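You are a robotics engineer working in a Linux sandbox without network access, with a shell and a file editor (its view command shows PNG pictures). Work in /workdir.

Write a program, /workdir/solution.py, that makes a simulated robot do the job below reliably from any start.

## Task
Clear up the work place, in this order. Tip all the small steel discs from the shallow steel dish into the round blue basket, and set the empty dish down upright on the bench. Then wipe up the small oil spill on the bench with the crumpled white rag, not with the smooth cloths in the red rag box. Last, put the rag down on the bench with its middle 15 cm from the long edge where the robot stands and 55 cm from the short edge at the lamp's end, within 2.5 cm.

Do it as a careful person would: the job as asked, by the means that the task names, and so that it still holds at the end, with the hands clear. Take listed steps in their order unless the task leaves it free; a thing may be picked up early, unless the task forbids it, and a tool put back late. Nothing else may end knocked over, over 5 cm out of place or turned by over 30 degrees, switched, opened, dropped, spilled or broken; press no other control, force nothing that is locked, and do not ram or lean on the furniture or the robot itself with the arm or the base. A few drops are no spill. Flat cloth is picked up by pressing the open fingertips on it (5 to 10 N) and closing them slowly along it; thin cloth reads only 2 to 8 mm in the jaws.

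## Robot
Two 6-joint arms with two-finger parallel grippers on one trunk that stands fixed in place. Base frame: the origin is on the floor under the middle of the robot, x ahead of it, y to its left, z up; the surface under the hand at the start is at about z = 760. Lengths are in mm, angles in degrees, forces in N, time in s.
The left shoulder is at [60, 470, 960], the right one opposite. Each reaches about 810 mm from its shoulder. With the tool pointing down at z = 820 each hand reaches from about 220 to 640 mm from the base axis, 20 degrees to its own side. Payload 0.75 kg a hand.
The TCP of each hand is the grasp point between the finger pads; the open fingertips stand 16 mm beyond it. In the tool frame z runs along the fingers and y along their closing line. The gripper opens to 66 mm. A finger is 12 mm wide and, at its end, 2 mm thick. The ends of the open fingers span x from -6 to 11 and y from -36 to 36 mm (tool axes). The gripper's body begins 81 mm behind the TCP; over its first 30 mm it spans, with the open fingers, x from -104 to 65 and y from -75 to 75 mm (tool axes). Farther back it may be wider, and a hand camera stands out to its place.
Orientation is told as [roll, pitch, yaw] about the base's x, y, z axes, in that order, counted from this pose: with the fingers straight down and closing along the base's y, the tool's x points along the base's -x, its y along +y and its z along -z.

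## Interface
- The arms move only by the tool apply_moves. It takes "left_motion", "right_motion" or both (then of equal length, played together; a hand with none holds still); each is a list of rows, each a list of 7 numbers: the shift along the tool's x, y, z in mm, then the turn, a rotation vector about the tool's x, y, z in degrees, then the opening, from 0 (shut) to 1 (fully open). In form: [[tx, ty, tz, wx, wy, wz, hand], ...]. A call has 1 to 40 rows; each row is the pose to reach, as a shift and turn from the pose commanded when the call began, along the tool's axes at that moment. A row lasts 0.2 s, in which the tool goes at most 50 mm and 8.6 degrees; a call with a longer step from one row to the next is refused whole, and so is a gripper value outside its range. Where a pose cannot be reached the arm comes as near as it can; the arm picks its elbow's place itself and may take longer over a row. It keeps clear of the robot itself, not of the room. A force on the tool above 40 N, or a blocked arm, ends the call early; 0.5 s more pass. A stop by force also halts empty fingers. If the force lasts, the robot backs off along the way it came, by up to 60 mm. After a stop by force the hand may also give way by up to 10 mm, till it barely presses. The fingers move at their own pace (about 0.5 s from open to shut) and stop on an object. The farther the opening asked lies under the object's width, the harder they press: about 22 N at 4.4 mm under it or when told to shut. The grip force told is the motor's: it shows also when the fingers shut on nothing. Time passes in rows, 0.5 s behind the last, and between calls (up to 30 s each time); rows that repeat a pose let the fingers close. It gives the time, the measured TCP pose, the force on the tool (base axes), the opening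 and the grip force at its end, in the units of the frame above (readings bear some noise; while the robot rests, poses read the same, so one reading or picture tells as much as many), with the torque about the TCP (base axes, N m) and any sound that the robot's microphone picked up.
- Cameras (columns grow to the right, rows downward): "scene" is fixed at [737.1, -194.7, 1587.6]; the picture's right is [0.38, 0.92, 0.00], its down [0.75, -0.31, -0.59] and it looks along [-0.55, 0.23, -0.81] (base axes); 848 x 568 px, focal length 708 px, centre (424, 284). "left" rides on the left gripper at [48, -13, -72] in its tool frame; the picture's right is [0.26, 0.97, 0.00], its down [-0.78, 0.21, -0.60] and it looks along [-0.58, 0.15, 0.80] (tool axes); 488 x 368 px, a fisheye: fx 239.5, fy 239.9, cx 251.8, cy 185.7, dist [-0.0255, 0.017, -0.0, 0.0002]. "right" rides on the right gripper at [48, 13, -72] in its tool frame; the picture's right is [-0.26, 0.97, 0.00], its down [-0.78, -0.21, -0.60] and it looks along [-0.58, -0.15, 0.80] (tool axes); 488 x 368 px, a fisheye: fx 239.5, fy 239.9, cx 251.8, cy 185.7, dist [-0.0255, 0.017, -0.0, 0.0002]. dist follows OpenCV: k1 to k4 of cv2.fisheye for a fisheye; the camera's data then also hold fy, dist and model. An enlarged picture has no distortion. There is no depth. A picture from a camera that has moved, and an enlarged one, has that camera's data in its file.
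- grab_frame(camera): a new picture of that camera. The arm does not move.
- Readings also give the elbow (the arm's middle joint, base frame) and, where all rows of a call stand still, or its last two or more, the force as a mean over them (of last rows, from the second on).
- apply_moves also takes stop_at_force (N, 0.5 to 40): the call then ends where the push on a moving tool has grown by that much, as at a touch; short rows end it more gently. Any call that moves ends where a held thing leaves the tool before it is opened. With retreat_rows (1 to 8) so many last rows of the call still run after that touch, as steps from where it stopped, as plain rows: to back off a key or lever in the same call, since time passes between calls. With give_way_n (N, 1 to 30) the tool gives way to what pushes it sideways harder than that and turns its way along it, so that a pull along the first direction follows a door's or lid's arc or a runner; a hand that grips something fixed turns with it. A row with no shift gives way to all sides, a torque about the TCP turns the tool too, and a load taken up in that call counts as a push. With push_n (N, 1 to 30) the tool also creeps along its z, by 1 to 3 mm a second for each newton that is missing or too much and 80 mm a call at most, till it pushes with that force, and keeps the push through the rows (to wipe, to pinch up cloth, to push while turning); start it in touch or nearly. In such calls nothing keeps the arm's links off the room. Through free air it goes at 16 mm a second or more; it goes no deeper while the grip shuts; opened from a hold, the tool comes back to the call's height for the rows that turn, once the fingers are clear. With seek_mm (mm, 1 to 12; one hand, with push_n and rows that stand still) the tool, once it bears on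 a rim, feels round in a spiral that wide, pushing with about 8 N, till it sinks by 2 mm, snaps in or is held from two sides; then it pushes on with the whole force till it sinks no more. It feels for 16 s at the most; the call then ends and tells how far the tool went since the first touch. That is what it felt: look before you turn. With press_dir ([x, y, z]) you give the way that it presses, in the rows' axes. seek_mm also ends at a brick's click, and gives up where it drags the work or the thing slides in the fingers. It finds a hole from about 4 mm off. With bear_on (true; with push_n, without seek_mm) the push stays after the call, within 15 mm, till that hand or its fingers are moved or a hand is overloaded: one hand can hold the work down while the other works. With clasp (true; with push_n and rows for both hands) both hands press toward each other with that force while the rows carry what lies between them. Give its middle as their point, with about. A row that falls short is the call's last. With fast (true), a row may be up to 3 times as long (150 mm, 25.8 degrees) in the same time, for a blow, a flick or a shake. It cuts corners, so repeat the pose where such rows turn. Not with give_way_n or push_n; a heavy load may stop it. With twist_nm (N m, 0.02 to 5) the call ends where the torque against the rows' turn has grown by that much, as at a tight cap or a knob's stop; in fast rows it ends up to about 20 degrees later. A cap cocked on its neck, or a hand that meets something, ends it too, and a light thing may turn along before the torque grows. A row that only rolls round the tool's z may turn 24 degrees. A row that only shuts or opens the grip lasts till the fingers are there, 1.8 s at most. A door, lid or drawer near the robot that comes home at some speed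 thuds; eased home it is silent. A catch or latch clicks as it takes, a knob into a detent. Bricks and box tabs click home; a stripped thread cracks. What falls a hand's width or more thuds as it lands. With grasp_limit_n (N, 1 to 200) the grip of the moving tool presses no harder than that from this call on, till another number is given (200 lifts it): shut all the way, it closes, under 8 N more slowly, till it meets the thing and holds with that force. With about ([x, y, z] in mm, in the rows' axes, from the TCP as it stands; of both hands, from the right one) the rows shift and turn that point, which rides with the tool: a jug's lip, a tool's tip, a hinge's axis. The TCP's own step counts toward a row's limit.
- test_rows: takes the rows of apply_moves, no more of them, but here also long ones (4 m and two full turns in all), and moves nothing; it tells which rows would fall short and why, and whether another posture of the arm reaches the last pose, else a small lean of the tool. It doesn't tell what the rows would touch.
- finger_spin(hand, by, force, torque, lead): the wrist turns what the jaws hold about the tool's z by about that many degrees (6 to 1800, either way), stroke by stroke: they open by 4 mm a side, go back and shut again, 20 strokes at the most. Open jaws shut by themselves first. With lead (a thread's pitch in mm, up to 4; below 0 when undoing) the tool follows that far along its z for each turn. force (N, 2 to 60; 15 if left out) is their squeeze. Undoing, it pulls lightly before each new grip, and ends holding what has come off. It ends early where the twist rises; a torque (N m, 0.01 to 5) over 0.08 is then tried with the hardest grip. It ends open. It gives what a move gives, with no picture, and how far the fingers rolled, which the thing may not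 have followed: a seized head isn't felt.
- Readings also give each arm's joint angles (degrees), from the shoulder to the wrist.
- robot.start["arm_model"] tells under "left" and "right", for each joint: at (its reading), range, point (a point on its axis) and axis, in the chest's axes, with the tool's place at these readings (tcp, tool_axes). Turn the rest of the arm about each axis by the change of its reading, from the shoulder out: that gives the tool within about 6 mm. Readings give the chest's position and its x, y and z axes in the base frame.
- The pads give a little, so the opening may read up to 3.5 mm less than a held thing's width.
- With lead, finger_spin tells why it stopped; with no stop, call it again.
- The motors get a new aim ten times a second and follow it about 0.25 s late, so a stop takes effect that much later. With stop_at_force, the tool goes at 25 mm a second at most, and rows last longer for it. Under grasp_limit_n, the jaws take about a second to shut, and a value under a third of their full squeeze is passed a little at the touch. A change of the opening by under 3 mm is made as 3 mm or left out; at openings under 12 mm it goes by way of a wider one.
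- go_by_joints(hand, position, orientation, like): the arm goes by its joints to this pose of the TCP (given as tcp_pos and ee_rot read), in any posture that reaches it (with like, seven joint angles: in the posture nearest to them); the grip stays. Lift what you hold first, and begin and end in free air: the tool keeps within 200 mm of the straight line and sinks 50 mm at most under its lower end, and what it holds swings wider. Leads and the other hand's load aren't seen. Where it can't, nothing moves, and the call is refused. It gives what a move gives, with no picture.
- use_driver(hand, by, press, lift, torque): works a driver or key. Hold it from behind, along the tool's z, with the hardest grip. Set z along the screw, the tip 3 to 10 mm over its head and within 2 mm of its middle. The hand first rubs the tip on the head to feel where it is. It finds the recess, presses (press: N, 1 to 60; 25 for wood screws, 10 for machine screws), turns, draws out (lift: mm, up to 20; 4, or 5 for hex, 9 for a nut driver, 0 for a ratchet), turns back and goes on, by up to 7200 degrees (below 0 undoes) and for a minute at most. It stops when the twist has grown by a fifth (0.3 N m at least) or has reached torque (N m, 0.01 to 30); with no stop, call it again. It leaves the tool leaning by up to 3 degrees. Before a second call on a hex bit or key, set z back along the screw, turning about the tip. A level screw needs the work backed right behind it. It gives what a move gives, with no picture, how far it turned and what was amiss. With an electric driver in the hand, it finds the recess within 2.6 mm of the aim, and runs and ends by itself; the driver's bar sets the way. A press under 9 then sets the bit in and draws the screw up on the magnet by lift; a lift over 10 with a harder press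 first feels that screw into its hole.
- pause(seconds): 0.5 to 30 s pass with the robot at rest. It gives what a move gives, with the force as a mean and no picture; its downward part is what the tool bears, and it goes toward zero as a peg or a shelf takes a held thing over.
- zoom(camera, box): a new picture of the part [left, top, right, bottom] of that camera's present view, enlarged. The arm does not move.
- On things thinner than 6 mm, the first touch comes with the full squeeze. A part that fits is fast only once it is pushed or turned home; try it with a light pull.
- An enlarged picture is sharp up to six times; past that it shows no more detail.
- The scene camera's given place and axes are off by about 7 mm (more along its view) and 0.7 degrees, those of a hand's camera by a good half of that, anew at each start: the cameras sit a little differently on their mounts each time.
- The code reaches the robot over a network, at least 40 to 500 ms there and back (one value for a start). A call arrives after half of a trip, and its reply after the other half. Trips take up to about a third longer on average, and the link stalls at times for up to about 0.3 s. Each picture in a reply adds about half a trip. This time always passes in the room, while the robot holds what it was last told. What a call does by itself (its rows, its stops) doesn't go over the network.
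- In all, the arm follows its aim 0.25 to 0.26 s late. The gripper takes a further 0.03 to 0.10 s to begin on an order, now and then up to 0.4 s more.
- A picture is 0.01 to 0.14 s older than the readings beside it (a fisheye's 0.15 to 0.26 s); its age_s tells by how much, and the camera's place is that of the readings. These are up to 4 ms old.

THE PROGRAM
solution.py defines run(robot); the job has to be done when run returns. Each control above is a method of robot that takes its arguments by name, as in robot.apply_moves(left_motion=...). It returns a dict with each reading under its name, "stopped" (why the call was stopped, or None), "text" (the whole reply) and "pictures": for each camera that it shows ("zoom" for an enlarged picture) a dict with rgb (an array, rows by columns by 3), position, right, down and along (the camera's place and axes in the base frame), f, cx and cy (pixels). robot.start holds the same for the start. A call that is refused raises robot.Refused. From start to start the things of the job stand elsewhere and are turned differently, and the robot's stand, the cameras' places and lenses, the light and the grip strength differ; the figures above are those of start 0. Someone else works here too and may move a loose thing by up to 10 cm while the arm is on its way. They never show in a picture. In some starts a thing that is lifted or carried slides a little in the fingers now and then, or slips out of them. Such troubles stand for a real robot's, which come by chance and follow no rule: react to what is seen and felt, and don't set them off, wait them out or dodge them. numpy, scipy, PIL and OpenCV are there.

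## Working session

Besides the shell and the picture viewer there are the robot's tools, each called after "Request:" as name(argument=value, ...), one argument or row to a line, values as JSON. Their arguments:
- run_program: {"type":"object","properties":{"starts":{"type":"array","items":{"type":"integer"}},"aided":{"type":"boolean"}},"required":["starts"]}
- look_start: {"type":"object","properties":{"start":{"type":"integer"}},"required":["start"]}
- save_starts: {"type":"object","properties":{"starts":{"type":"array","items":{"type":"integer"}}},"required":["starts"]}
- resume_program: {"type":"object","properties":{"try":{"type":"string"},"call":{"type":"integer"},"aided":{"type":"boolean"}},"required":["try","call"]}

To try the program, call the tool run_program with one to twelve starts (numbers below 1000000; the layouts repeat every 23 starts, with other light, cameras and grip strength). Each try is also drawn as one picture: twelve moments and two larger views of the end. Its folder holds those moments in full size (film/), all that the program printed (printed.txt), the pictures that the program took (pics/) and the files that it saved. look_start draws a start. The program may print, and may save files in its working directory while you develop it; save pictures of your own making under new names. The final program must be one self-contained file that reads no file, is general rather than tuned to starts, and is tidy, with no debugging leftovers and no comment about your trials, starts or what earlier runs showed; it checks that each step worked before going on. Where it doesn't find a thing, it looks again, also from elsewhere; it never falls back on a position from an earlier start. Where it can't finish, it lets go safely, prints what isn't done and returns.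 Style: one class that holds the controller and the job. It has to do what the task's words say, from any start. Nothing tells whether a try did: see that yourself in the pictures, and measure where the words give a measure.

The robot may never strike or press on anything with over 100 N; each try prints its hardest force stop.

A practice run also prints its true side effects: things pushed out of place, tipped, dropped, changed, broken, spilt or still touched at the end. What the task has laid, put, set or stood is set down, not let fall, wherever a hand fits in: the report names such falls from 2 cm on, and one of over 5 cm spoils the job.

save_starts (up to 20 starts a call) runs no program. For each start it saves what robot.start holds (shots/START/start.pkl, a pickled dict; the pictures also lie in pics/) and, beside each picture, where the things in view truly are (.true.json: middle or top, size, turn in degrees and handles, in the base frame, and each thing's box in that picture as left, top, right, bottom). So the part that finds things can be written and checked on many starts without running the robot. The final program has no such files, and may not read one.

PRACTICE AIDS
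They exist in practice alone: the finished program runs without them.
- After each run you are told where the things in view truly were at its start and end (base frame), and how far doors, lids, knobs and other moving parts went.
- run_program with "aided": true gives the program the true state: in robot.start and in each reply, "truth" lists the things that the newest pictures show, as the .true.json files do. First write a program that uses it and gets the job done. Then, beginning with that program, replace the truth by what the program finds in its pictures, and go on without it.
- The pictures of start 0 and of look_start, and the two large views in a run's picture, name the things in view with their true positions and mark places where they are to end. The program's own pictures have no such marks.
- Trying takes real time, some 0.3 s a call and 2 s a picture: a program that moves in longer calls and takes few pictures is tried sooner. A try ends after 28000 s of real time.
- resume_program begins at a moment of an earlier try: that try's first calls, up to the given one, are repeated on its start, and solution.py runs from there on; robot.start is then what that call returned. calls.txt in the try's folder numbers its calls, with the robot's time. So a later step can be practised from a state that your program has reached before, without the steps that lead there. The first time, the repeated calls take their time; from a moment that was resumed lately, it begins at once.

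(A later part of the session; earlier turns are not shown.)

```bash
cd /workdir && sed -n 900,1300p dev/core.py; cat dev/wrap.py; cat dev/mk.sh
```

```text
                return
            if full:
                self.watch_basket()
            side = self.grasp_dish()
            if full:
                self.pour(side)
            self.set_dish_down(self.dish_spot())
        raise RuntimeError("discs stay in the dish")

    def gather_discs(self):
        """Look along the dish's way for discs that fell beside the basket, and put them in."""
        self.park("right")
        for xy in [*self.trail[::2], self.where("basket")]:
            print("strays", self.stray_discs(self.look_down_on("left", xy)))

    # The rag

    def find_spill(self):
        """Look over the right of the bench for the spill and the rag."""
        edge = self.where("long")[0]
        stations = ((150, -100, 190, 45, 5), (130, -130, 190, 0, 18), (120, -30, 220, 20, 12), (140, -230, 230, 0, 12),
                    (200, -120, 250, 70, 10))
        for count, (x, y, height, yaw, pitch) in enumerate(stations, 1):
            self.travel("right", tool_at((edge + x, y), BENCH_Z + height, yaw, pitch))
            view = self.look("right", ("basket", "long"))
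            rag = self.rag_in(view)
            spills = [patch for patch in self.oil_in(view)[0] if patch.area > 400 and patch.cut < 0.05
                      and np.linalg.norm(patch.centre - view.pose[:2, 3]) < 280]
            if spills:
                self.spill = max(spills, key=lambda patch: patch.area)
            if rag is not None:
                self.rag = rag.centre
            if count >= 2 and self.spill is not None and self.rag is not None:
                return
        raise RuntimeError("the spill was not found" if self.spill is None else "the rag was not found")

    def pinch_rag(self, hand):
        """Press the open fingertips on the rag's middle, close them slowly and lift."""
        for _ in range(3):
            pose = self.hand_for(self.rag, [hand])[1]
            self.move(hand, [shifted(pose, UP * 54)], step=35)
            view = self.look(hand)
            if np.mean(np.r_[0, self.sample(view, view.colours.white, ring(self.rag, [8, 16], BENCH_Z + 8))]) > 0.7:
                break
            self.find_rag(hand)
        else:
            raise RuntimeError("the rag was not found from close by")
        self.move(hand, [shifted(pose, UP * 10)], step=10)
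        self.press(hand, 6)
        self.press(hand, 7, openings=np.r_[np.linspace(1, 0, 13)[1:], 0, 0, 0])
        self.holding[hand], self.rag_laid = "rag", False
        self.nudge(hand, UP * 125, 20)
        if not self.holds(hand):
            raise RuntimeError("the fingers missed the rag")

    def lay_rag(self, hand, xy):
        """Lower the held rag onto a place and let go of it there."""
        pose = self.hand_for(xy, [hand])[1]
        self.rise(hand, 130)
        self.move(hand, [shifted(pose, UP * 114)], step=25)
        self.move(hand, [shifted(pose, UP * 8)], step=15)
        self.centre_over(hand, pose[:2, 3], 6)
        if not self.holds(hand):
            raise RuntimeError("the rag has left the fingers")
        self.set_jaws(hand, 1)
        self.holding[hand], self.rag, self.rag_laid = None, xy, True
        self.rise(hand, 135)

    def wipe(self, oil, margin=12.0):
        """Rub the held rag to and fro over these points in close lanes."""
        pose = shifted(self.hand_for(oil.mean(0), ["right"])[1], UP * 3)
        across = unit(pose[:2, 1])
        along = np.array([across[1], -across[0]])
        depth, width = (oil - oil.mean(0)) @ along, (oil - oil.mean(0)) @ across
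        corners = []
        for lane, level in enumerate(np.arange(depth.min() - margin / 2, depth.max() + margin, 6.0)):
            near = width[np.abs(depth - level) <= np.abs(depth - level).min() + margin]
            ends = [near.min() - margin, near.max() + margin][::1 if lane % 2 else -1]
            corners += [shifted(pose, [*(level * along + end * across), 0]) for end in ends]
        self.move("right", [shifted(corners[0], UP * 100), shifted(corners[0], UP * 6)], step=25)
        self.press("right", 6)
        lift = self.aim["right"][2, 3] - self.aims_along("right", corners[:1], 50)[-1][2, 3]
        self.press("right", 6, [shifted(aim, UP * lift) for aim in self.aims_along("right", corners, 14)])
        self.nudge("right", UP * 125, 25)
        if not self.holds("right"):
            raise RuntimeError("the rag has left the fingers")

    def oil_left(self):
        """The points at and round the spill's place that still show oil."""
        for offset in ((25, -115), (-10, -130), (60, -100)):
            self.move("right", [tool_at(self.spill.centre + offset, BENCH_Z + 135)])
            found, shown = self.oil_in(self.close_view("right", self.spill.centre))
            if shown[cell_of(self.spill.points)].mean() > 0.95:
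                return [patch.points for patch in found
                        if patch.cut < 0.1 and np.linalg.norm(patch.centre - self.spill.centre) < 70]
        raise RuntimeError("the wiped place could not be seen")

    def hand_over_spot(self):
        """A free place for the rag that both arms reach."""
        return self.free_spot([self.where("long")[0] + 85, 0], 75, self.inside("dish", CELLS) < -80)

    def wipe_up(self):
        """Wipe with the right hand until no oil shows, and leave the rag in the left hand's reach."""
        self.park("left")
        if self.spill is None or self.rag is None:
            self.find_spill()
        self.find_rag("right")
        self.pinch_rag("right")
        left = []
        while left or self.passes < 3:
            if self.passes == 9:
                raise RuntimeError("oil stays on the bench")
            self.wipe(np.concatenate([self.spill.points, *left]))
            self.passes += 1
            left = self.oil_left() if self.passes >= 2 else []
        self.lay_rag("right", self.hand_over_spot())

    def put_rag_away(self):
        """Lay the rag on its place, anew if it is seen to lie off it."""
        for allowed in (12, 12, 14, 16, 20):
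            hand = self.hand_for(self.rag)[0]
            self.park("right" if hand == "left" else "left")
            miss = self.find_rag(hand).centre - self.goal()
            if self.rag_laid and np.linalg.norm(miss) < allowed:
                return
            self.pinch_rag(hand)
            self.lay_rag(hand, self.goal() if hand == "left" else self.hand_over_spot())
        raise RuntimeError("the rag does not stay on its place")

    # The job

    def let_go(self, hand):
        """Set down what a hand still holds, note where it lost a thing, and lift the open hand clear."""
        thing, self.holding[hand] = self.holding[hand], None
        tool = self.tool(hand)
        if thing == "dish":
            here = place(tool, np.linalg.inv(dish_grip())[:3, 3])[:2]
            self.trail.append(here)
            if self.holds(hand):
                self.set_dish_down(self.free_spot(self.where("dish"), 70))
            else:
                self.relocate("dish", here)
        if thing == "rag":
            self.rag = tool[:2, 3]
            if self.holds(hand):
                self.lay_rag(hand, self.free_spot(self.rag, 70))
        if self.opening[hand] < 1 and tool[2, 3] < BENCH_Z + 60 and not self.holds(hand):
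            self.rise(hand, 80)
        if self.opening[hand] < 1:
            self.set_jaws(hand, 1)
        self.rise(hand, 135)

    def attempt(self, step, tries):
        """Run a step; after a mishap let go and begin it anew. Returns the last mishap, or None."""
        for _ in range(tries):
            try:
                return step()
            except (RuntimeError, self.robot.Refused) as error:
                mishap = str(error)
                print("MISHAP", step.__name__, mishap)
            for hand in ARM_STATE:
                try:
                    self.let_go(hand)
                except (RuntimeError, self.robot.Refused):
                    self.aim[hand] = self.read_pose(hand)
        return mishap

    def run(self):
        for hand in ARM_STATE:
            self.take_in(hand, self.robot.start["pictures"][hand], ("basket", "dish", "long"))
        steps = ((self.survey, 2, "look over the bench"),
                 (self.empty_dish, 5, "empty the dish into the basket and set it down"),
                 (self.gather_discs, 4, "make sure that no disc lies beside the basket"),
                 (self.wipe_up, 6, "wipe up the oil"),
                 (self.put_rag_away, 5, "put the rag on its place"))
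        for index, (step, tries, _) in enumerate(steps):
            mishap = self.attempt(step, tries)
            if mishap:
                print(f"Stopped, because {mishap}. Not done: " + "; ".join(what for *_, what in steps[index:]) + ".")
                break
        for hand in ARM_STATE:
            self.attempt(lambda: self.park(hand), 2)


def run(robot):
    ClearUp(robot).run()


# ---- development logging ----
import pickle, traceback, time
DISH_ONLY = True
T0 = time.time()
np.set_printoptions(precision=1, suppress=True, linewidth=200)
class Logged:
    def __init__(s, robot):
        s.r = robot; s.start = robot.start; s.Refused = robot.Refused; s.log = [dict(robot.start, call='start', args={})]; s.job = None; s.n = 0
    def __getattr__(s, name):
        def f(**a):
            import sys
            fr = sys._getframe(1); who = []
            while fr and len(who) < 2:
                if fr.f_code.co_name not in ('call', 'play', 'f', 'move', '<listcomp>'): who.append(fr.f_code.co_name)
                fr = fr.f_back
            r = getattr(s.r, name)(**a); s.n += 1
            s.log.append(dict(r, call=name, args=a, state=s.job.state.copy(), who=who))
            if 'time_s' in r and name != 'pause':
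                h = a.get('hand') or ('left' if 'left_motion' in a else 'right'); j = s.job; old = j.reading; j.reading = r
                t = j.tool(h); j.reading = old
                extra = [l for l in r['text'].split('\n') if l and not l.startswith(('left_', 'right_', 'chest', 'time_s', 'left joints', 'right joints'))]
                print(f"#{s.n} {r['time_s']:5.1f} [{time.time() - T0:4.0f}] {'<'.join(who):24s} {h[0]} true", t[:3, 3], 'read', r[h + '_tcp_pos'], 'F', np.round(r[h + '_contact_force']), 'w', r[h + '_width'], r[h + '_gripper_force'], r['stopped'] or '', ' | '.join(extra)[:200])
            return r
        return f
def run(robot):
    import sys
    real = sys.stdout; sys.stdout = open('log.txt', 'w')
    L = Logged(robot); job = L.job = ClearUp(L)
    reg = job.register
    def register(view, names):
        reg(view, names)
        print(f"   pic#{L.n} {view.hand} saw", sorted(view.seen), 'basket', job.where('basket'), 'dish', job.where('dish'), 'goal', job.goal(), 'skew', job.state[SKEW].round(1))
    job.register = register
    if DISH_ONLY: job.wipe_up = job.put_rag_away = lambda *a: None
    try: job.run()
    except Exception: print(traceback.format_exc())
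    finally:
        pickle.dump(L.log, open('log.pkl', 'wb')); sys.stdout.close(); sys.stdout = real
        print(''.join(l[:170].rstrip() + '\n' for l in open('log.txt') if not l.startswith(('#', '   pic')))[-900:], f'real {time.time() - T0:.0f} s')
#!/bin/sh
cd /workdir; cat dev/core.py dev/wrap.py > solution.py; python3 -m py_compile solution.py && rm -rf __pycache__
```

```bash
cd /workdir && sed -i 's/^DISH_ONLY = True/DISH_ONLY = False/' dev/wrap.py && sh dev/mk.sh
```

```text
(no output)
```

Request:
run_program(
  starts=[23,25,28,30],
  aided=true,
)

```text
start 23: the program ran to its end; ended at 236 s after 113 calls; force stops 0; side effects: none; picture: runs/015_start23/film.png
truly, at the start (base frame, mm): steel sample dish middle [278.0, 94.0, 772.0], turned 168.0 degrees; blue basket middle [445.0, 40.0, 793.0], turned -90.0 degrees; sample disc middle [266.0, 96.0, 765.0], turned -95.0 degrees; sample disc middle [282.0, 82.0, 765.0], turned -95.0 degrees; sample disc middle [286.0, 103.0, 765.0], turned -130.0 degrees; sample disc middle [246.0, 101.0, 765.0], turned -157.0 degrees; sample disc middle [253.0, 73.0, 765.0], turned 175.0 degrees; sample disc middle [279.0, 61.0, 765.0], turned -146.0 degrees; sample disc middle [304.0, 74.0, 765.0], turned -143.0 degrees; sample disc middle [310.0, 102.0, 765.0], turned 174.0 degrees; sample disc middle [292.0, 124.0, 765.0], turned 174.0 degrees; sample disc middle [263.0, 123.0, 765.0], turned -72.0 degrees; white rag middle [313.0, -197.0, 768.0], its own corners [[227.0, -219.0, 760.0], [348.0, -282.0, 760.0], [387.0, -169.0, 764.0], [282.0, -105.0, 760.0]], 76% lying open; dimmer dial middle [557.0, 136.0, 797.0], turned to 0.0 degrees (shut 0.0, open 270.0); lamp dimmer middle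 [582.0, 244.0, 794.0], turned -5.0 degrees; passed disc middle [450.0, -310.0, 770.0], turned -61.0 degrees
truly, at the end (base frame, mm): steel sample dish middle [419.0, 439.0, 772.0], turned 161.0 degrees; blue basket middle [445.0, 40.0, 793.0], turned -90.0 degrees; sample disc middle [483.0, 52.0, 768.0], turned -74.0 degrees; sample disc middle [469.0, 65.0, 765.0], turned -66.0 degrees; sample disc middle [443.0, 80.0, 768.0], turned 57.0 degrees; sample disc middle [468.0, 40.0, 766.0], turned -106.0 degrees; sample disc middle [468.0, 20.0, 765.0], turned -57.0 degrees; sample disc middle [463.0, 51.0, 767.0], turned -64.0 degrees; sample disc middle [441.0, 59.0, 766.0], turned -43.0 degrees; sample disc middle [426.0, 68.0, 766.0], turned 169.0 degrees; sample disc middle [466.0, 69.0, 769.0], turned 175.0 degrees; sample disc middle [452.0, 62.0, 766.0], turned -113.0 degrees; white rag middle [338.0, 282.0, 768.0], its own corners [[365.0, 254.0, 760.0], [394.0, 281.0, 760.0], [335.0, 282.0, 760.0], [302.0, 282.0, 762.0]], 29% lying open; steel disc middle [316.0, -377.0, 764.0], turned -13.0 degrees; steel disc middle [336.0, -377.0, 764.0], turned 27.0 degrees; steel disc middle [320.0, -369.0, 761.0], turned -67.0 degrees
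truly, parts that move: dimmer dial turns from 0 (shut) to 270 (open) degrees: 0 at the start, 0 to 0 on the way, 0 at the end
strays []
strays []
 real 1207 s

start 25: the program ran to its end; ended at 305 s after 138 calls; force stops 0; side effects: none; picture: runs/015_start25/film.png
truly, at the start (base frame, mm): steel sample dish middle [268.0, 134.0, 772.0], turned 108.0 degrees; blue basket middle [445.0, 40.0, 793.0], turned -90.0 degrees; sample disc middle [264.0, 146.0, 765.0], turned -155.0 degrees; sample disc middle [260.0, 125.0, 765.0], turned -155.0 degrees; sample disc middle [280.0, 132.0, 765.0], turned 170.0 degrees; sample disc middle [258.0, 165.0, 765.0], turned 142.0 degrees; sample disc middle [237.0, 145.0, 765.0], turned 115.0 degrees; sample disc middle [240.0, 117.0, 765.0], turned 154.0 degrees; sample disc middle [264.0, 102.0, 765.0], turned 157.0 degrees; sample disc middle [291.0, 111.0, 765.0], turned 114.0 degrees; sample disc middle [300.0, 137.0, 765.0], turned 114.0 degrees; sample disc middle [286.0, 161.0, 765.0], turned -132.0 degrees; green bench top top [635.0, -650.0, 760.0], turned -90.0 degrees; white rag middle [313.0, -197.0, 768.0], its own corners [[227.0, -219.0, 760.0], [349.0, -282.0, 760.0], [387.0, -168.0, 764.0], [282.0, -105.0, 760.0]], 76% lying open; dimmer dial middle [557.0, 136.0, 797.0], turned to 0.0 degrees (shut 0.0, open 270.0); small red box middle [594.0, -72.0, 798.0], turned -98.0 degrees
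truly, at the end (base frame, mm): steel sample dish middle [415.0, 429.0, 772.0], turned 100.0 degrees; blue basket middle [445.0, 40.0, 793.0], turned -90.0 degrees; sample disc middle [455.0, 44.0, 766.0], turned -51.0 degrees; sample disc middle [479.0, 51.0, 765.0], turned -125.0 degrees; sample disc middle [439.0, 74.0, 765.0], turned -54.0 degrees; sample disc middle [474.0, 47.0, 768.0], turned -130.0 degrees; sample disc middle [477.0, 31.0, 765.0], turned 164.0 degrees; sample disc middle [482.0, 42.0, 768.0], turned -93.0 degrees; sample disc middle [457.0, 14.0, 765.0], turned 23.0 degrees; sample disc middle [441.0, 51.0, 765.0], turned 78.0 degrees; sample disc middle [435.0, 55.0, 766.0], turned 150.0 degrees; sample disc middle [460.0, 66.0, 765.0], turned -136.0 degrees; white rag middle [342.0, 272.0, 772.0], its own corners [[370.0, 225.0, 760.0], [350.0, 294.0, 760.0], [308.0, 290.0, 760.0], [322.0, 268.0, 764.0]], 23% lying open; steel disc middle [316.0, -377.0, 764.0], turned -13.0 degrees; steel disc middle [336.0, -377.0, 764.0], turned 27.0 degrees; steel disc middle [320.0, -369.0, 761.0], turned -67.0 degrees
truly, parts that move: dimmer dial turns from 0 (shut) to 270 (open) degrees: 0 at the start, 0 to 0 on the way, 0 at the end
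strays []
strays []
MISHAP put_rag_away stopped in row 8 (left hand): the held thing left the tool; the commanded pose is now the measured one
MISHAP put_rag_away stopped in row 5 (left hand): the held thing left the tool; the commanded pose is now the measured one
 real 1336 s

start 28: the program ran to its end; ended at 195 s after 165 calls; force stops 0; side effects: white rag was laid on the spill, not wiped over it; picture: runs/015_start28/film.png
truly, at the start (base frame, mm): steel sample dish middle [319.0, 213.0, 772.0], turned 59.0 degrees; blue basket middle [445.0, 40.0, 793.0], turned -90.0 degrees; sample disc middle [325.0, 223.0, 765.0], turned 155.0 degrees; sample disc middle [307.0, 213.0, 765.0], turned 156.0 degrees; sample disc middle [325.0, 202.0, 765.0], turned 121.0 degrees; sample disc middle [336.0, 241.0, 765.0], turned 93.0 degrees; sample disc middle [308.0, 244.0, 765.0], turned 65.0 degrees; sample disc middle [288.0, 223.0, 765.0], turned 105.0 degrees; sample disc middle [292.0, 195.0, 765.0], turned 108.0 degrees; sample disc middle [316.0, 181.0, 765.0], turned 64.0 degrees; sample disc middle [342.0, 190.0, 765.0], turned 65.0 degrees; sample disc middle [351.0, 217.0, 765.0], turned 179.0 degrees; white rag middle [313.0, -197.0, 768.0], its own corners [[227.0, -219.0, 760.0], [348.0, -282.0, 760.0], [387.0, -169.0, 764.0], [282.0, -105.0, 760.0]], 76% lying open; dimmer dial middle [557.0, 136.0, 797.0], turned to 0.0 degrees (shut 0.0, open 270.0); lamp dimmer middle [582.0, 244.0, 794.0], turned -5.0 degrees; passed disc middle [450.0, -310.0, 770.0], turned -61.0 degrees
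truly, at the end (base frame, mm): steel sample dish middle [411.0, 432.0, 772.0], turned 52.0 degrees; blue basket middle [445.0, 40.0, 793.0], turned -90.0 degrees; sample disc middle [457.0, 73.0, 766.0], turned -53.0 degrees; sample disc middle [480.0, 37.0, 766.0], turned -1.0 degrees; sample disc middle [473.0, 54.0, 765.0], turned -110.0 degrees; sample disc middle [446.0, 63.0, 766.0], turned 114.0 degrees; sample disc middle [464.0, 54.0, 767.0], turned -179.0 degrees; sample disc middle [464.0, 52.0, 769.0], turned 160.0 degrees; sample disc middle [474.0, 22.0, 767.0], turned -74.0 degrees; sample disc middle [464.0, 35.0, 766.0], turned 145.0 degrees; sample disc middle [435.0, 52.0, 765.0], turned 179.0 degrees; sample disc middle [428.0, 70.0, 766.0], turned -113.0 degrees; white rag middle [313.0, -196.0, 767.0], its own corners [[229.0, -224.0, 761.0], [341.0, -289.0, 762.0], [390.0, -168.0, 764.0], [280.0, -102.0, 760.0]], 77% lying open; steel disc middle [316.0, -377.0, 764.0], turned -13.0 degrees; steel disc middle [320.0, -369.0, 761.0], turned -67.0 degrees; steel disc middle [336.0, -377.0, 764.0], turned 27.0 degrees
truly, parts that move: dimmer dial turns from 0 (shut) to 270 (open) degrees: 0 at the start, 0 to 0 on the way, 0 at the end
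strays []
strays []
MISHAP wipe_up stopped in row 2 (right hand): the held thing left the tool; the commanded pose is now the measured one
MISHAP wipe_up the rag was not found
MISHAP wipe_up the rag was not found
MISHAP wipe_up the rag was not found
MISHAP wipe_up the rag was not found
MISHAP wipe_up the rag was not found
Stopped, because the rag was not found. Not done: wipe up the oil; put the rag on its place.
 real 475 s

start 30: the program ran to its end; ended at 265 s after 113 calls; force stops 0; side effects: none; picture: runs/015_start30/film.png
truly, at the start (base frame, mm): steel sample dish middle [265.0, 200.0, 772.0], turned 116.0 degrees; blue basket middle [445.0, 40.0, 793.0], turned -90.0 degrees; sample disc middle [260.0, 211.0, 765.0], turned -147.0 degrees; sample disc middle [258.0, 190.0, 765.0], turned -147.0 degrees; sample disc middle [277.0, 199.0, 765.0], turned 178.0 degrees; sample disc middle [251.0, 229.0, 765.0], turned 151.0 degrees; sample disc middle [233.0, 207.0, 765.0], turned 123.0 degrees; sample disc middle [240.0, 179.0, 765.0], turned 162.0 degrees; sample disc middle [265.0, 167.0, 765.0], turned 165.0 degrees; sample disc middle [291.0, 180.0, 765.0], turned 122.0 degrees; sample disc middle [297.0, 208.0, 765.0], turned 122.0 degrees; sample disc middle [279.0, 229.0, 765.0], turned -124.0 degrees; white rag middle [313.0, -197.0, 768.0], its own corners [[227.0, -219.0, 760.0], [348.0, -282.0, 760.0], [387.0, -169.0, 764.0], [282.0, -105.0, 760.0]], 76% lying open; lamp dimmer middle [582.0, 244.0, 794.0], turned -5.0 degrees; dimmer dial middle [557.0, 136.0, 797.0], turned to 0.0 degrees (shut 0.0, open 270.0); small red box middle [594.0, -72.0, 798.0], turned -98.0 degrees
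truly, at the end (base frame, mm): steel sample dish middle [422.0, 431.0, 772.0], turned 112.0 degrees; blue basket middle [445.0, 40.0, 793.0], turned -90.0 degrees; sample disc middle [475.0, 39.0, 765.0], turned 67.0 degrees; sample disc middle [462.0, 62.0, 765.0], turned -120.0 degrees; sample disc middle [474.0, 59.0, 766.0], turned 40.0 degrees; sample disc middle [465.0, 46.0, 769.0], turned 56.0 degrees; sample disc middle [479.0, 32.0, 767.0], turned -162.0 degrees; sample disc middle [455.0, 48.0, 767.0], turned -148.0 degrees; sample disc middle [437.0, 32.0, 765.0], turned 67.0 degrees; sample disc middle [452.0, 58.0, 766.0], turned 104.0 degrees; sample disc middle [443.0, 61.0, 767.0], turned -62.0 degrees; sample disc middle [434.0, 77.0, 767.0], turned -65.0 degrees; white rag middle [346.0, 266.0, 770.0], its own corners [[375.0, 220.0, 760.0], [385.0, 228.0, 760.0], [339.0, 283.0, 767.0], [312.0, 283.0, 763.0]], 30% lying open; steel disc middle [316.0, -377.0, 764.0], turned -13.0 degrees; steel disc middle [336.0, -377.0, 764.0], turned 27.0 degrees; steel disc middle [320.0, -369.0, 761.0], turned -67.0 degrees
truly, parts that move: dimmer dial turns from 0 (shut) to 270 (open) degrees: 0 at the start, 0 to 0 on the way, 0 at the end
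strays []
strays []
 real 1246 s
```

```bash
cd /workdir && grep -n "" runs/015_start28/log.txt | sed -n '55,130p' | cut -c1-220
```

```text
55:MISHAP wipe_up stopped in row 2 (right hand): the held thing left the tool; the commanded pose is now the measured one
56:#66  93.8 [ 310] nudge<rise               r true [ 309.6 -195.9  832.1] read [304.9, -205.3, 830.7] F [-2. -2. -9.] w 0.0 24.6  
57:#67  95.5 [ 313] set_jaws<let_go          r true [ 311.  -195.3  834.5] read [306.3, -204.6, 833.1] F [-3. -1. -6.] w 65.9 0.1  
58:#68  96.8 [ 315] nudge<rise               r true [ 311. -195.  887.] read [306.2, -203.9, 884.5] F [-1. -1. -9.] w 65.9 0.1  
59:#69  97.6 [ 316] travel<park              l true [ 300.2  329.4 1043.7] read [292.2, 328.9, 1043.5] F [ 4. -4. -0.] w 65.9 0.0  
60:#70  98.8 [ 318] travel<look_down_on      r true [ 272.4 -213.3  965.9] read [267.5, -221.4, 961.6] F [ 1.  0. -8.] w 65.9 0.1  
61:   pic#72 right saw ['basket', 'long'] basket [445.1  39.1] dish [415.3 429.5] goal [349.1 266.6] skew -0.2
62:#73 102.0 [ 323] travel<look_down_on      r true [ 286.9 -246.8 1016.7] read [281.9, -254.2, 1011.1] F [-1.  0. -9.] w 65.9 0.1  
63:   pic#75 right saw ['basket', 'long'] basket [444.9  38.8] dish [415.3 429.2] goal [349.  266.3] skew -0.2
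64:#76 105.2 [ 328] travel<look_down_on      r true [ 369.9 -208.6  995.1] read [365.5, -216.3, 992.4] F [-12.  -9.  -3.] w 65.9 0.1  
65:   pic#78 right saw ['long'] basket [444.9  38.8] dish [415.3 429.2] goal [349.  266.3] skew -0.2
66:#79 108.1 [ 333] travel<look_down_on      r true [ 271.8 -114.9  994.9] read [269.2, -123.3, 992.8] F [ -8. -14.  -5.] w 65.9 0.1  
67:   pic#81 right saw ['basket', 'long'] basket [444.7  38.6] dish [415.2 429. ] goal [348.9 266.2] skew -0.3
68:#82 111.4 [ 338] travel<look_down_on      r true [ 264.1 -311.4  994.8] read [256.1, -316.4, 987.2] F [10.  8.  3.] w 65.9 0.0  
69:   pic#84 right saw ['long'] basket [445.1  38.5] dish [415.2 428.9] goal [349.  266.1] skew -0.2
70:#85 114.3 [ 343] travel<look_down_on      r true [ 218.2 -224.5  996. ] read [213.8, -231.5, 990.3] F [ -6. -10.  -5.] w 65.9 0.0  
71:   pic#87 right saw ['basket', 'long'] basket [445.5  38.8] dish [415.2 429.2] goal [349.2 266.4] skew -0.1
72:MISHAP wipe_up the rag was not found
73:#88 117.0 [ 348] travel<park              l true [ 300.8  329.5 1044.7] read [292.1, 329.3, 1044.3] F [ 2. -2. -1.] w 65.9 0.0  
74:#89 118.0 [ 349] travel<look_down_on      r true [ 268.1 -214.2  976. ] read [261.7, -223.0, 970.1] F [-8. -9. -2.] w 65.9 0.1  
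75:   pic#91 right saw ['basket', 'long'] basket [445.6  38.8] dish [415.2 429.2] goal [349.3 266.4] skew -0.1
76:#92 121.2 [ 354] travel<look_down_on      r true [ 286.8 -246.5 1016.5] read [280.3, -254.5, 1010.0] F [-1.  0. -9.] w 65.9 0.1  
77:   pic#94 right saw ['basket', 'long'] basket [445.4  38.6] dish [415.2 429. ] goal [349.2 266.2] skew -0.1
78:#95 124.4 [ 359] travel<look_down_on      r true [ 370.3 -207.2  995.3] read [364.2, -215.0, 992.4] F [-13.  -9.  -4.] w 65.9 0.1  
79:   pic#97 right saw ['long'] basket [445.4  38.6] dish [415.2 429. ] goal [349.2 266.2] skew -0.1
80:#98 127.3 [ 365] travel<look_down_on      r true [ 271.6 -115.1  995. ] read [267.5, -123.8, 992.6] F [ -8. -14.  -6.] w 65.9 0.2  
81:   pic#100 right saw ['basket', 'long'] basket [445.2  38.4] dish [415.2 428.8] goal [349.1 266.1] skew -0.2
82:#101 130.5 [ 370] travel<look_down_on      r true [ 264.1 -311.1  994.5] read [255.1, -316.1, 986.2] F [8. 8. 3.] w 65.9 0.1  
83:   pic#103 right saw ['long'] basket [445.4  38.3] dish [415.2 428.7] goal [349.1 266. ] skew -0.1
84:#104 133.5 [ 375] travel<look_down_on      r true [ 218.3 -223.8  996.3] read [212.9, -231.3, 989.8] F [ -5. -10.  -5.] w 65.9 0.0  
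85:   pic#106 right saw ['basket', 'long'] basket [445.7  38.6] dish [415.2 428.9] goal [349.3 266.2] skew -0.1
86:MISHAP wipe_up the rag was not found
87:#107 136.1 [ 380] travel<park              l true [ 300.7  329.8 1044.9] read [291.7, 329.8, 1044.4] F [ 2. -2.  0.] w 65.9 0.1  
88:#108 137.1 [ 381] travel<look_down_on      r true [ 268. -214.  976.] read [260.7, -223.4, 969.4] F [-8. -9. -3.] w 65.9 0.1  
89:   pic#110 right saw ['basket', 'long'] basket [445.8  38.6] dish [415.2 429. ] goal [349.3 266.3] skew -0.1
90:#111 140.2 [ 386] travel<look_down_on      r true [ 286.1 -246.6 1017. ] read [278.7, -254.1, 1010.0] F [ 0.  1. -9.] w 65.9 0.1  
91:   pic#113 right saw ['basket', 'long'] basket [445.6  38.5] dish [415.2 428.9] goal [349.3 266.2] skew -0.1
92:#114 143.4 [ 391] travel<look_down_on      r true [ 370.4 -207.2  995.4] read [362.9, -214.5, 991.6] F [-12.  -9.  -5.] w 65.9 0.0  
93:   pic#116 right saw ['long'] basket [445.6  38.5] dish [415.2 428.9] goal [349.3 266.2] skew -0.1
94:#117 146.3 [ 396] travel<look_down_on      r true [ 271.8 -114.8  994.8] read [266.4, -123.5, 991.9] F [ -8. -14.  -5.] w 65.9 0.0  
95:   pic#119 right saw ['basket', 'long'] basket [445.6  38.5] dish [415.2 428.8] goal [349.3 266.2] skew -0.1
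96:#120 149.6 [ 401] travel<look_down_on      r true [ 263.7 -311.5  994.9] read [254.1, -316.4, 986.6] F [8. 9. 3.] w 65.9 0.0  
97:   pic#122 right saw ['long'] basket [445.7  38.4] dish [415.2 428.8] goal [349.3 266.2] skew -0.1
98:#123 152.6 [ 406] travel<look_down_on      r true [ 218.4 -223.8  995.6] read [212.3, -231.6, 988.9] F [ -4. -10.  -4.] w 65.9 0.0  
99:   pic#125 right saw ['basket', 'long'] basket [445.8  38.5] dish [415.2 428.9] goal [349.3 266.3] skew -0.0
100:MISHAP wipe_up the rag was not found
101:#126 155.2 [ 410] travel<park              l true [ 300.5  330.  1045.1] read [291.4, 330.0, 1044.6] F [ 1. -1.  0.] w 65.9 0.1  
102:#127 156.2 [ 411] travel<look_down_on      r true [ 268.  -214.3  976.5] read [260.1, -223.3, 969.9] F [-8. -9. -3.] w 65.9 0.0  
103:   pic#129 right saw ['basket', 'long'] basket [445.9  38.5] dish [415.2 428.9] goal [349.4 266.3] skew -0.0
104:#130 159.4 [ 417] travel<look_down_on      r true [ 287.2 -247.3 1016.6] read [279.5, -254.7, 1009.8] F [-0.  1. -9.] w 65.9 0.1  
105:   pic#132 right saw ['basket', 'long'] basket [445.7  38.4] dish [415.2 428.7] goal [349.3 266.1] skew -0.0
106:#133 162.6 [ 422] travel<look_down_on      r true [ 370.4 -208.5  995. ] read [363.1, -215.8, 992.5] F [-11.  -8.  -4.] w 65.9 0.1  
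107:   pic#135 right saw ['long'] basket [445.7  38.4] dish [415.2 428.7] goal [349.3 266.1] skew -0.0
108:#136 165.6 [ 427] travel<look_down_on      r true [ 272.  -115.   994.6] read [266.7, -123.7, 992.3] F [ -8. -14.  -6.] w 65.9 0.1  
109:   pic#138 right saw ['basket', 'long'] basket [445.6  38.3] dish [415.2 428.6] goal [349.3 266. ] skew -0.1
110:#139 168.8 [ 433] travel<look_down_on      r true [ 263.7 -311.3  995. ] read [253.7, -316.1, 986.1] F [9. 9. 4.] w 65.9 0.0  
111:   pic#141 right saw ['long'] basket [445.7  38.2] dish [415.2 428.6] goal [349.3 266. ] skew -0.0
112:#142 171.8 [ 437] travel<look_down_on      r true [ 218.  -223.9  995.7] read [211.6, -231.8, 988.6] F [ -6. -10.  -4.] w 65.9 0.1  
113:   pic#144 right saw ['basket', 'long'] basket [445.9  38.4] dish [415.2 428.7] goal [349.4 266.2] skew -0.0
114:MISHAP wipe_up the rag was not found
115:#145 174.3 [ 442] travel<park              l true [ 300.5  329.9 1045.5] read [291.3, 330.1, 1044.9] F [ 2. -2.  3.] w 65.9 0.0  
116:#146 175.3 [ 443] travel<look_down_on      r true [ 267.9 -214.3  976.4] read [260.2, -222.8, 969.7] F [-9. -8. -3.] w 65.9 0.1  
117:   pic#148 right saw ['basket', 'long'] basket [445.9  38.4] dish [415.2 428.7] goal [349.4 266.2] skew -0.0
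118:#149 178.6 [ 448] travel<look_down_on      r true [ 286.9 -246.1 1016.9] read [279.2, -253.2, 1009.7] F [-0.  2. -9.] w 65.9 0.0  
119:   pic#151 right saw ['basket', 'long'] basket [445.8  38.2] dish [415.2 428.6] goal [349.3 266.1] skew -0.0
120:#152 181.8 [ 453] travel<look_down_on      r true [ 370.7 -208.6  994.8] read [363.3, -215.6, 992.0] F [-12.  -9.  -4.] w 65.9 0.0  
121:   pic#154 right saw ['long'] basket [445.8  38.3] dish [415.2 428.6] goal [349.3 266.1] skew -0.0
122:#155 184.6 [ 458] travel<look_down_on      r true [ 271.7 -114.7  994.9] read [266.0, -123.3, 992.5] F [ -8. -14.  -6.] w 65.9 0.1  
123:   pic#157 right saw ['basket', 'long'] basket [445.7  38.2] dish [415.2 428.5] goal [349.3 266. ] skew -0.0
124:#158 187.9 [ 463] travel<look_down_on      r true [ 264.2 -311.4  994.3] read [254.2, -316.5, 985.3] F [9. 8. 4.] w 65.9 0.1  
125:   pic#160 right saw ['long'] basket [445.8  38.2] dish [415.2 428.5] goal [349.3 266. ] skew -0.0
126:#161 190.8 [ 468] travel<look_down_on      r true [ 217.6 -224.3  995.8] read [211.0, -232.4, 988.5] F [-6. -9. -3.] w 65.9 0.0  
127:   pic#163 right saw ['basket', 'long'] basket [445.9  38.3] dish [415.2 428.6] goal [349.4 266.1] skew 0.0
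128:MISHAP wipe_up the rag was not found
129:Stopped, because the rag was not found. Not done: wipe up the oil; put the rag on its place.
130:#164 193.4 [ 473] travel<park              l true [ 300.3  330.3 1045.1] read [290.9, 330.5, 1044.5] F [ 1. -0. -0.] w 65.9 0.0  
```

View /workdir/runs/015_start28/film.png

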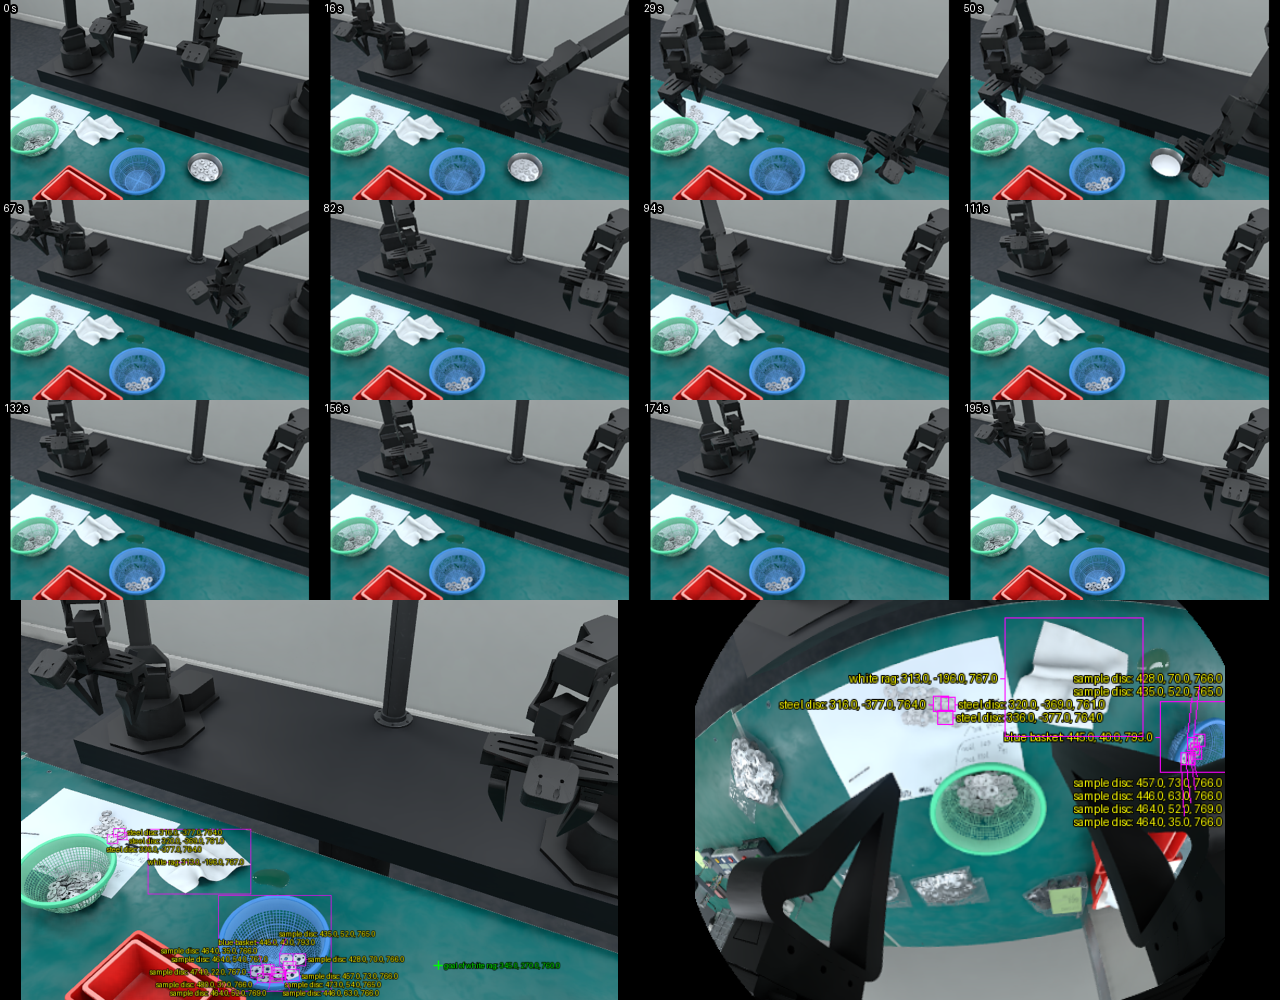

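```bash
cd /workdir && sed -n '44,57p' runs/015_start28/log.txt | cut -c1-220; cat dev/replay.py; cat dev/t_rag.py; cat dev/sheet.py; ls runs/015_start28/pics | head -50
```

```text
#51  76.0 [ 219] travel<find_spill        r true [ 351.1 -104.8  944.8] read [352.3, -112.9, 946.7] F [-12. -14.  -1.] w 65.9 0.0  
   pic#53 right saw ['basket', 'long'] basket [443.5  38.1] dish [415.1 428.6] goal [348.4 265.7] skew -0.5
#54  79.2 [ 225] travel<find_spill        r true [ 332.3 -129.4  931.6] read [330.1, -134.5, 931.0] F [13. 14. -2.] w 65.9 0.2  
   pic#56 right saw ['long'] basket [443.2  37.8] dish [415.1 428.3] goal [348.3 265.6] skew -0.5
#57  82.3 [ 230] travel<look_down_on      r true [ 267.1 -207.6  970.2] read [263.7, -212.8, 967.6] F [10. 11.  2.] w 65.9 0.1  
   pic#59 right saw ['basket', 'long'] basket [444.7  38.9] dish [415.2 429.3] goal [348.9 266.4] skew -0.3
#60  85.6 [ 235] pinch_rag<wipe_up        r true [ 309.6 -194.2  830.9] read [305.4, -204.3, 828.8] F [-0.  0.  4.] w 65.9 0.1  
   pic#62 right saw [] basket [444.7  38.9] dish [415.2 429.3] goal [348.9 266.4] skew -0.3
#63  88.8 [ 240] pinch_rag<wipe_up        r true [ 312.5 -193.2  786.2] read [308.2, -202.9, 785.8] F [2. 2. 6.] w 65.9 0.0  
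#64  90.7 [ 246] press<pinch_rag          r true [ 312.8 -192.6  776.6] read [308.6, -202.4, 776.5] F [ 1.  2. 19.] w 65.9 0.1  
#65  92.1 [ 283] press<pinch_rag          r true [ 313.3 -192.2  776.8] read [309.1, -202.0, 776.7] F [0. 1. 2.] w 53.4 1.2 stopped in row 2 (right hand): the held thing left the tool; the commanded pose is now the measu
MISHAP wipe_up stopped in row 2 (right hand): the held thing left the tool; the commanded pose is now the measured one
#66  93.8 [ 310] nudge<rise               r true [ 309.6 -195.9  832.1] read [304.9, -205.3, 830.7] F [-2. -2. -9.] w 0.0 24.6  
#67  95.5 [ 313] set_jaws<let_go          r true [ 311.  -195.3  834.5] read [306.3, -204.6, 833.1] F [-3. -1. -6.] w 65.9 0.1  
import pickle,glob,numpy as np,core
from core import *
np.set_printoptions(precision=1,suppress=True,linewidth=200)
def log(run): return pickle.load(open(glob.glob(f'/workdir/runs/{run}/log.pkl')[0],'rb'))
class End(Exception): pass
class Replay:
    Refused=KeyError
    def __init__(s,L): s.L=L; s.start=L[0]; s.i=0
    def __getattr__(s,n):
        def f(**a):
            s.i+=1
            if s.i>=len(s.L) or s.L[s.i]['call']!=n: raise End(f'{s.i} {n}')
            return s.L[s.i]
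        return f
def views(run,names=("basket","dish","long","short")):
    """Re-run the filter over the logged pictures; yields (index, job, view, truth)."""
    L=log(run); j=ClearUp(Replay(L))
    for h in ARM_STATE: yield 0,j,j.take_in(h,L[0]['pictures'][h],('basket','dish','long')),L[0].get('truth')
    for i,r in enumerate(L[1:],1):
        if 'left_tcp_pos' in r:
            j.reading=r
            for h in ARM_STATE: j.opening[h]=1 if r[h+'_width']>64 else r[h+'_width']/66
        if r['call']=='grab_frame' and r['args']['camera']!='scene':
            h=r['args']['camera']; held=h=='left' and j.opening[h]<.2
            yield i,j,j.take_in(h,r['pictures'][h],[n for n in names if not(held and n=='dish')]),r.get('truth')
        if r['call']=='zoom' and r['args']['camera']!='scene': yield i,j,j.view_of(r['args']['camera'],r['pictures']['zoom']),r.get('truth')
from core import *
from geo import load,truth,save
import sys,time
np.set_printoptions(precision=1,suppress=True,linewidth=200)
for s in range(40):
    d=load(s); j=ClearUp(SimpleNamespace(start=d))
    for h in('left','right'): v=j.take_in(h,d['pictures'][h],['basket','dish','long'])
    T={x['name']:np.array(x['centre'][:2]) for c in('scene','left','right') for x in truth(s,c) if 'centre' in x}
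    o=j.where('basket')-[445,40]; t=time.time()
    r=j.rag_in(v); oil=j.oil_in(v)[0]
    print(s,None if r is None else (r.centre-o,r.area,round(r.on_bench,2),round(r.cut,2)),[(p.centre-o,p.area,round(p.on_bench,2)) for p in oil],round(time.time()-t,2))
import sys,glob,cv2,numpy as np,os
# sheet.py rundir cols height [filter substrings or index range a:b]
d=sys.argv[1]; cols=int(sys.argv[2]); H=int(sys.argv[3]); sel=sys.argv[4:]
fs=sorted(glob.glob(f'/workdir/runs/{d}*/pics/*.png'))
def keep(f):
    b=os.path.basename(f); n=int(b.split('_')[0])
    if not sel: return n>0
    for s in sel:
        if ':' in s:
            a,c=s.split(':')
            if int(a)<=n<=int(c): return True
        elif s.isdigit():
            if n==int(s): return True
        elif s in b: return True
    return False
fs=[f for f in fs if keep(f)]
W=int(H*1.36); ims=[]
for f in fs:
    im=cv2.imread(f); k=min(H/im.shape[0],W/im.shape[1]); im=cv2.resize(im,None,fx=k,fy=k,interpolation=cv2.INTER_AREA if k<1 else cv2.INTER_CUBIC)
    o=np.zeros((H,W,3),np.uint8); o[:im.shape[0],:im.shape[1]]=im[:H,:W]; cv2.putText(o,os.path.basename(f)[:-4],(4,16),0,.55,(0,255,255),2); ims.append(o)
while len(ims)%cols: ims.append(np.zeros((H,W,3),np.uint8))
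cv2.imwrite('/workdir/dev/t.png',np.vstack([np.hstack(ims[i:i+cols]) for i in range(0,len(ims),cols)]))
print(len(fs))
000_left.json
000_left.png
000_right.json
000_right.png
000_scene.json
000_scene.png
005_left.json
005_left.png
008_left.json
008_left.png
012_left.json
012_left.png
015_left.json
015_left.png
019_left.json
019_left.png
022_right.json
022_right.png
026_right.json
026_right.png
031_left.json
031_left.png
038_right.json
038_right.png
052_left.json
052_left.png
057_left.json
057_left.png
060_left.json
060_left.png
066_right.json
066_right.png
069_right.json
069_right.png
073_right.json
073_right.png
076_right.json
076_right.png
089_right.json
089_right.png
092_right.json
092_right.png
096_right.json
096_right.png
099_right.json
099_right.png
103_right.json
103_right.png
106_right.json
106_right.png
```

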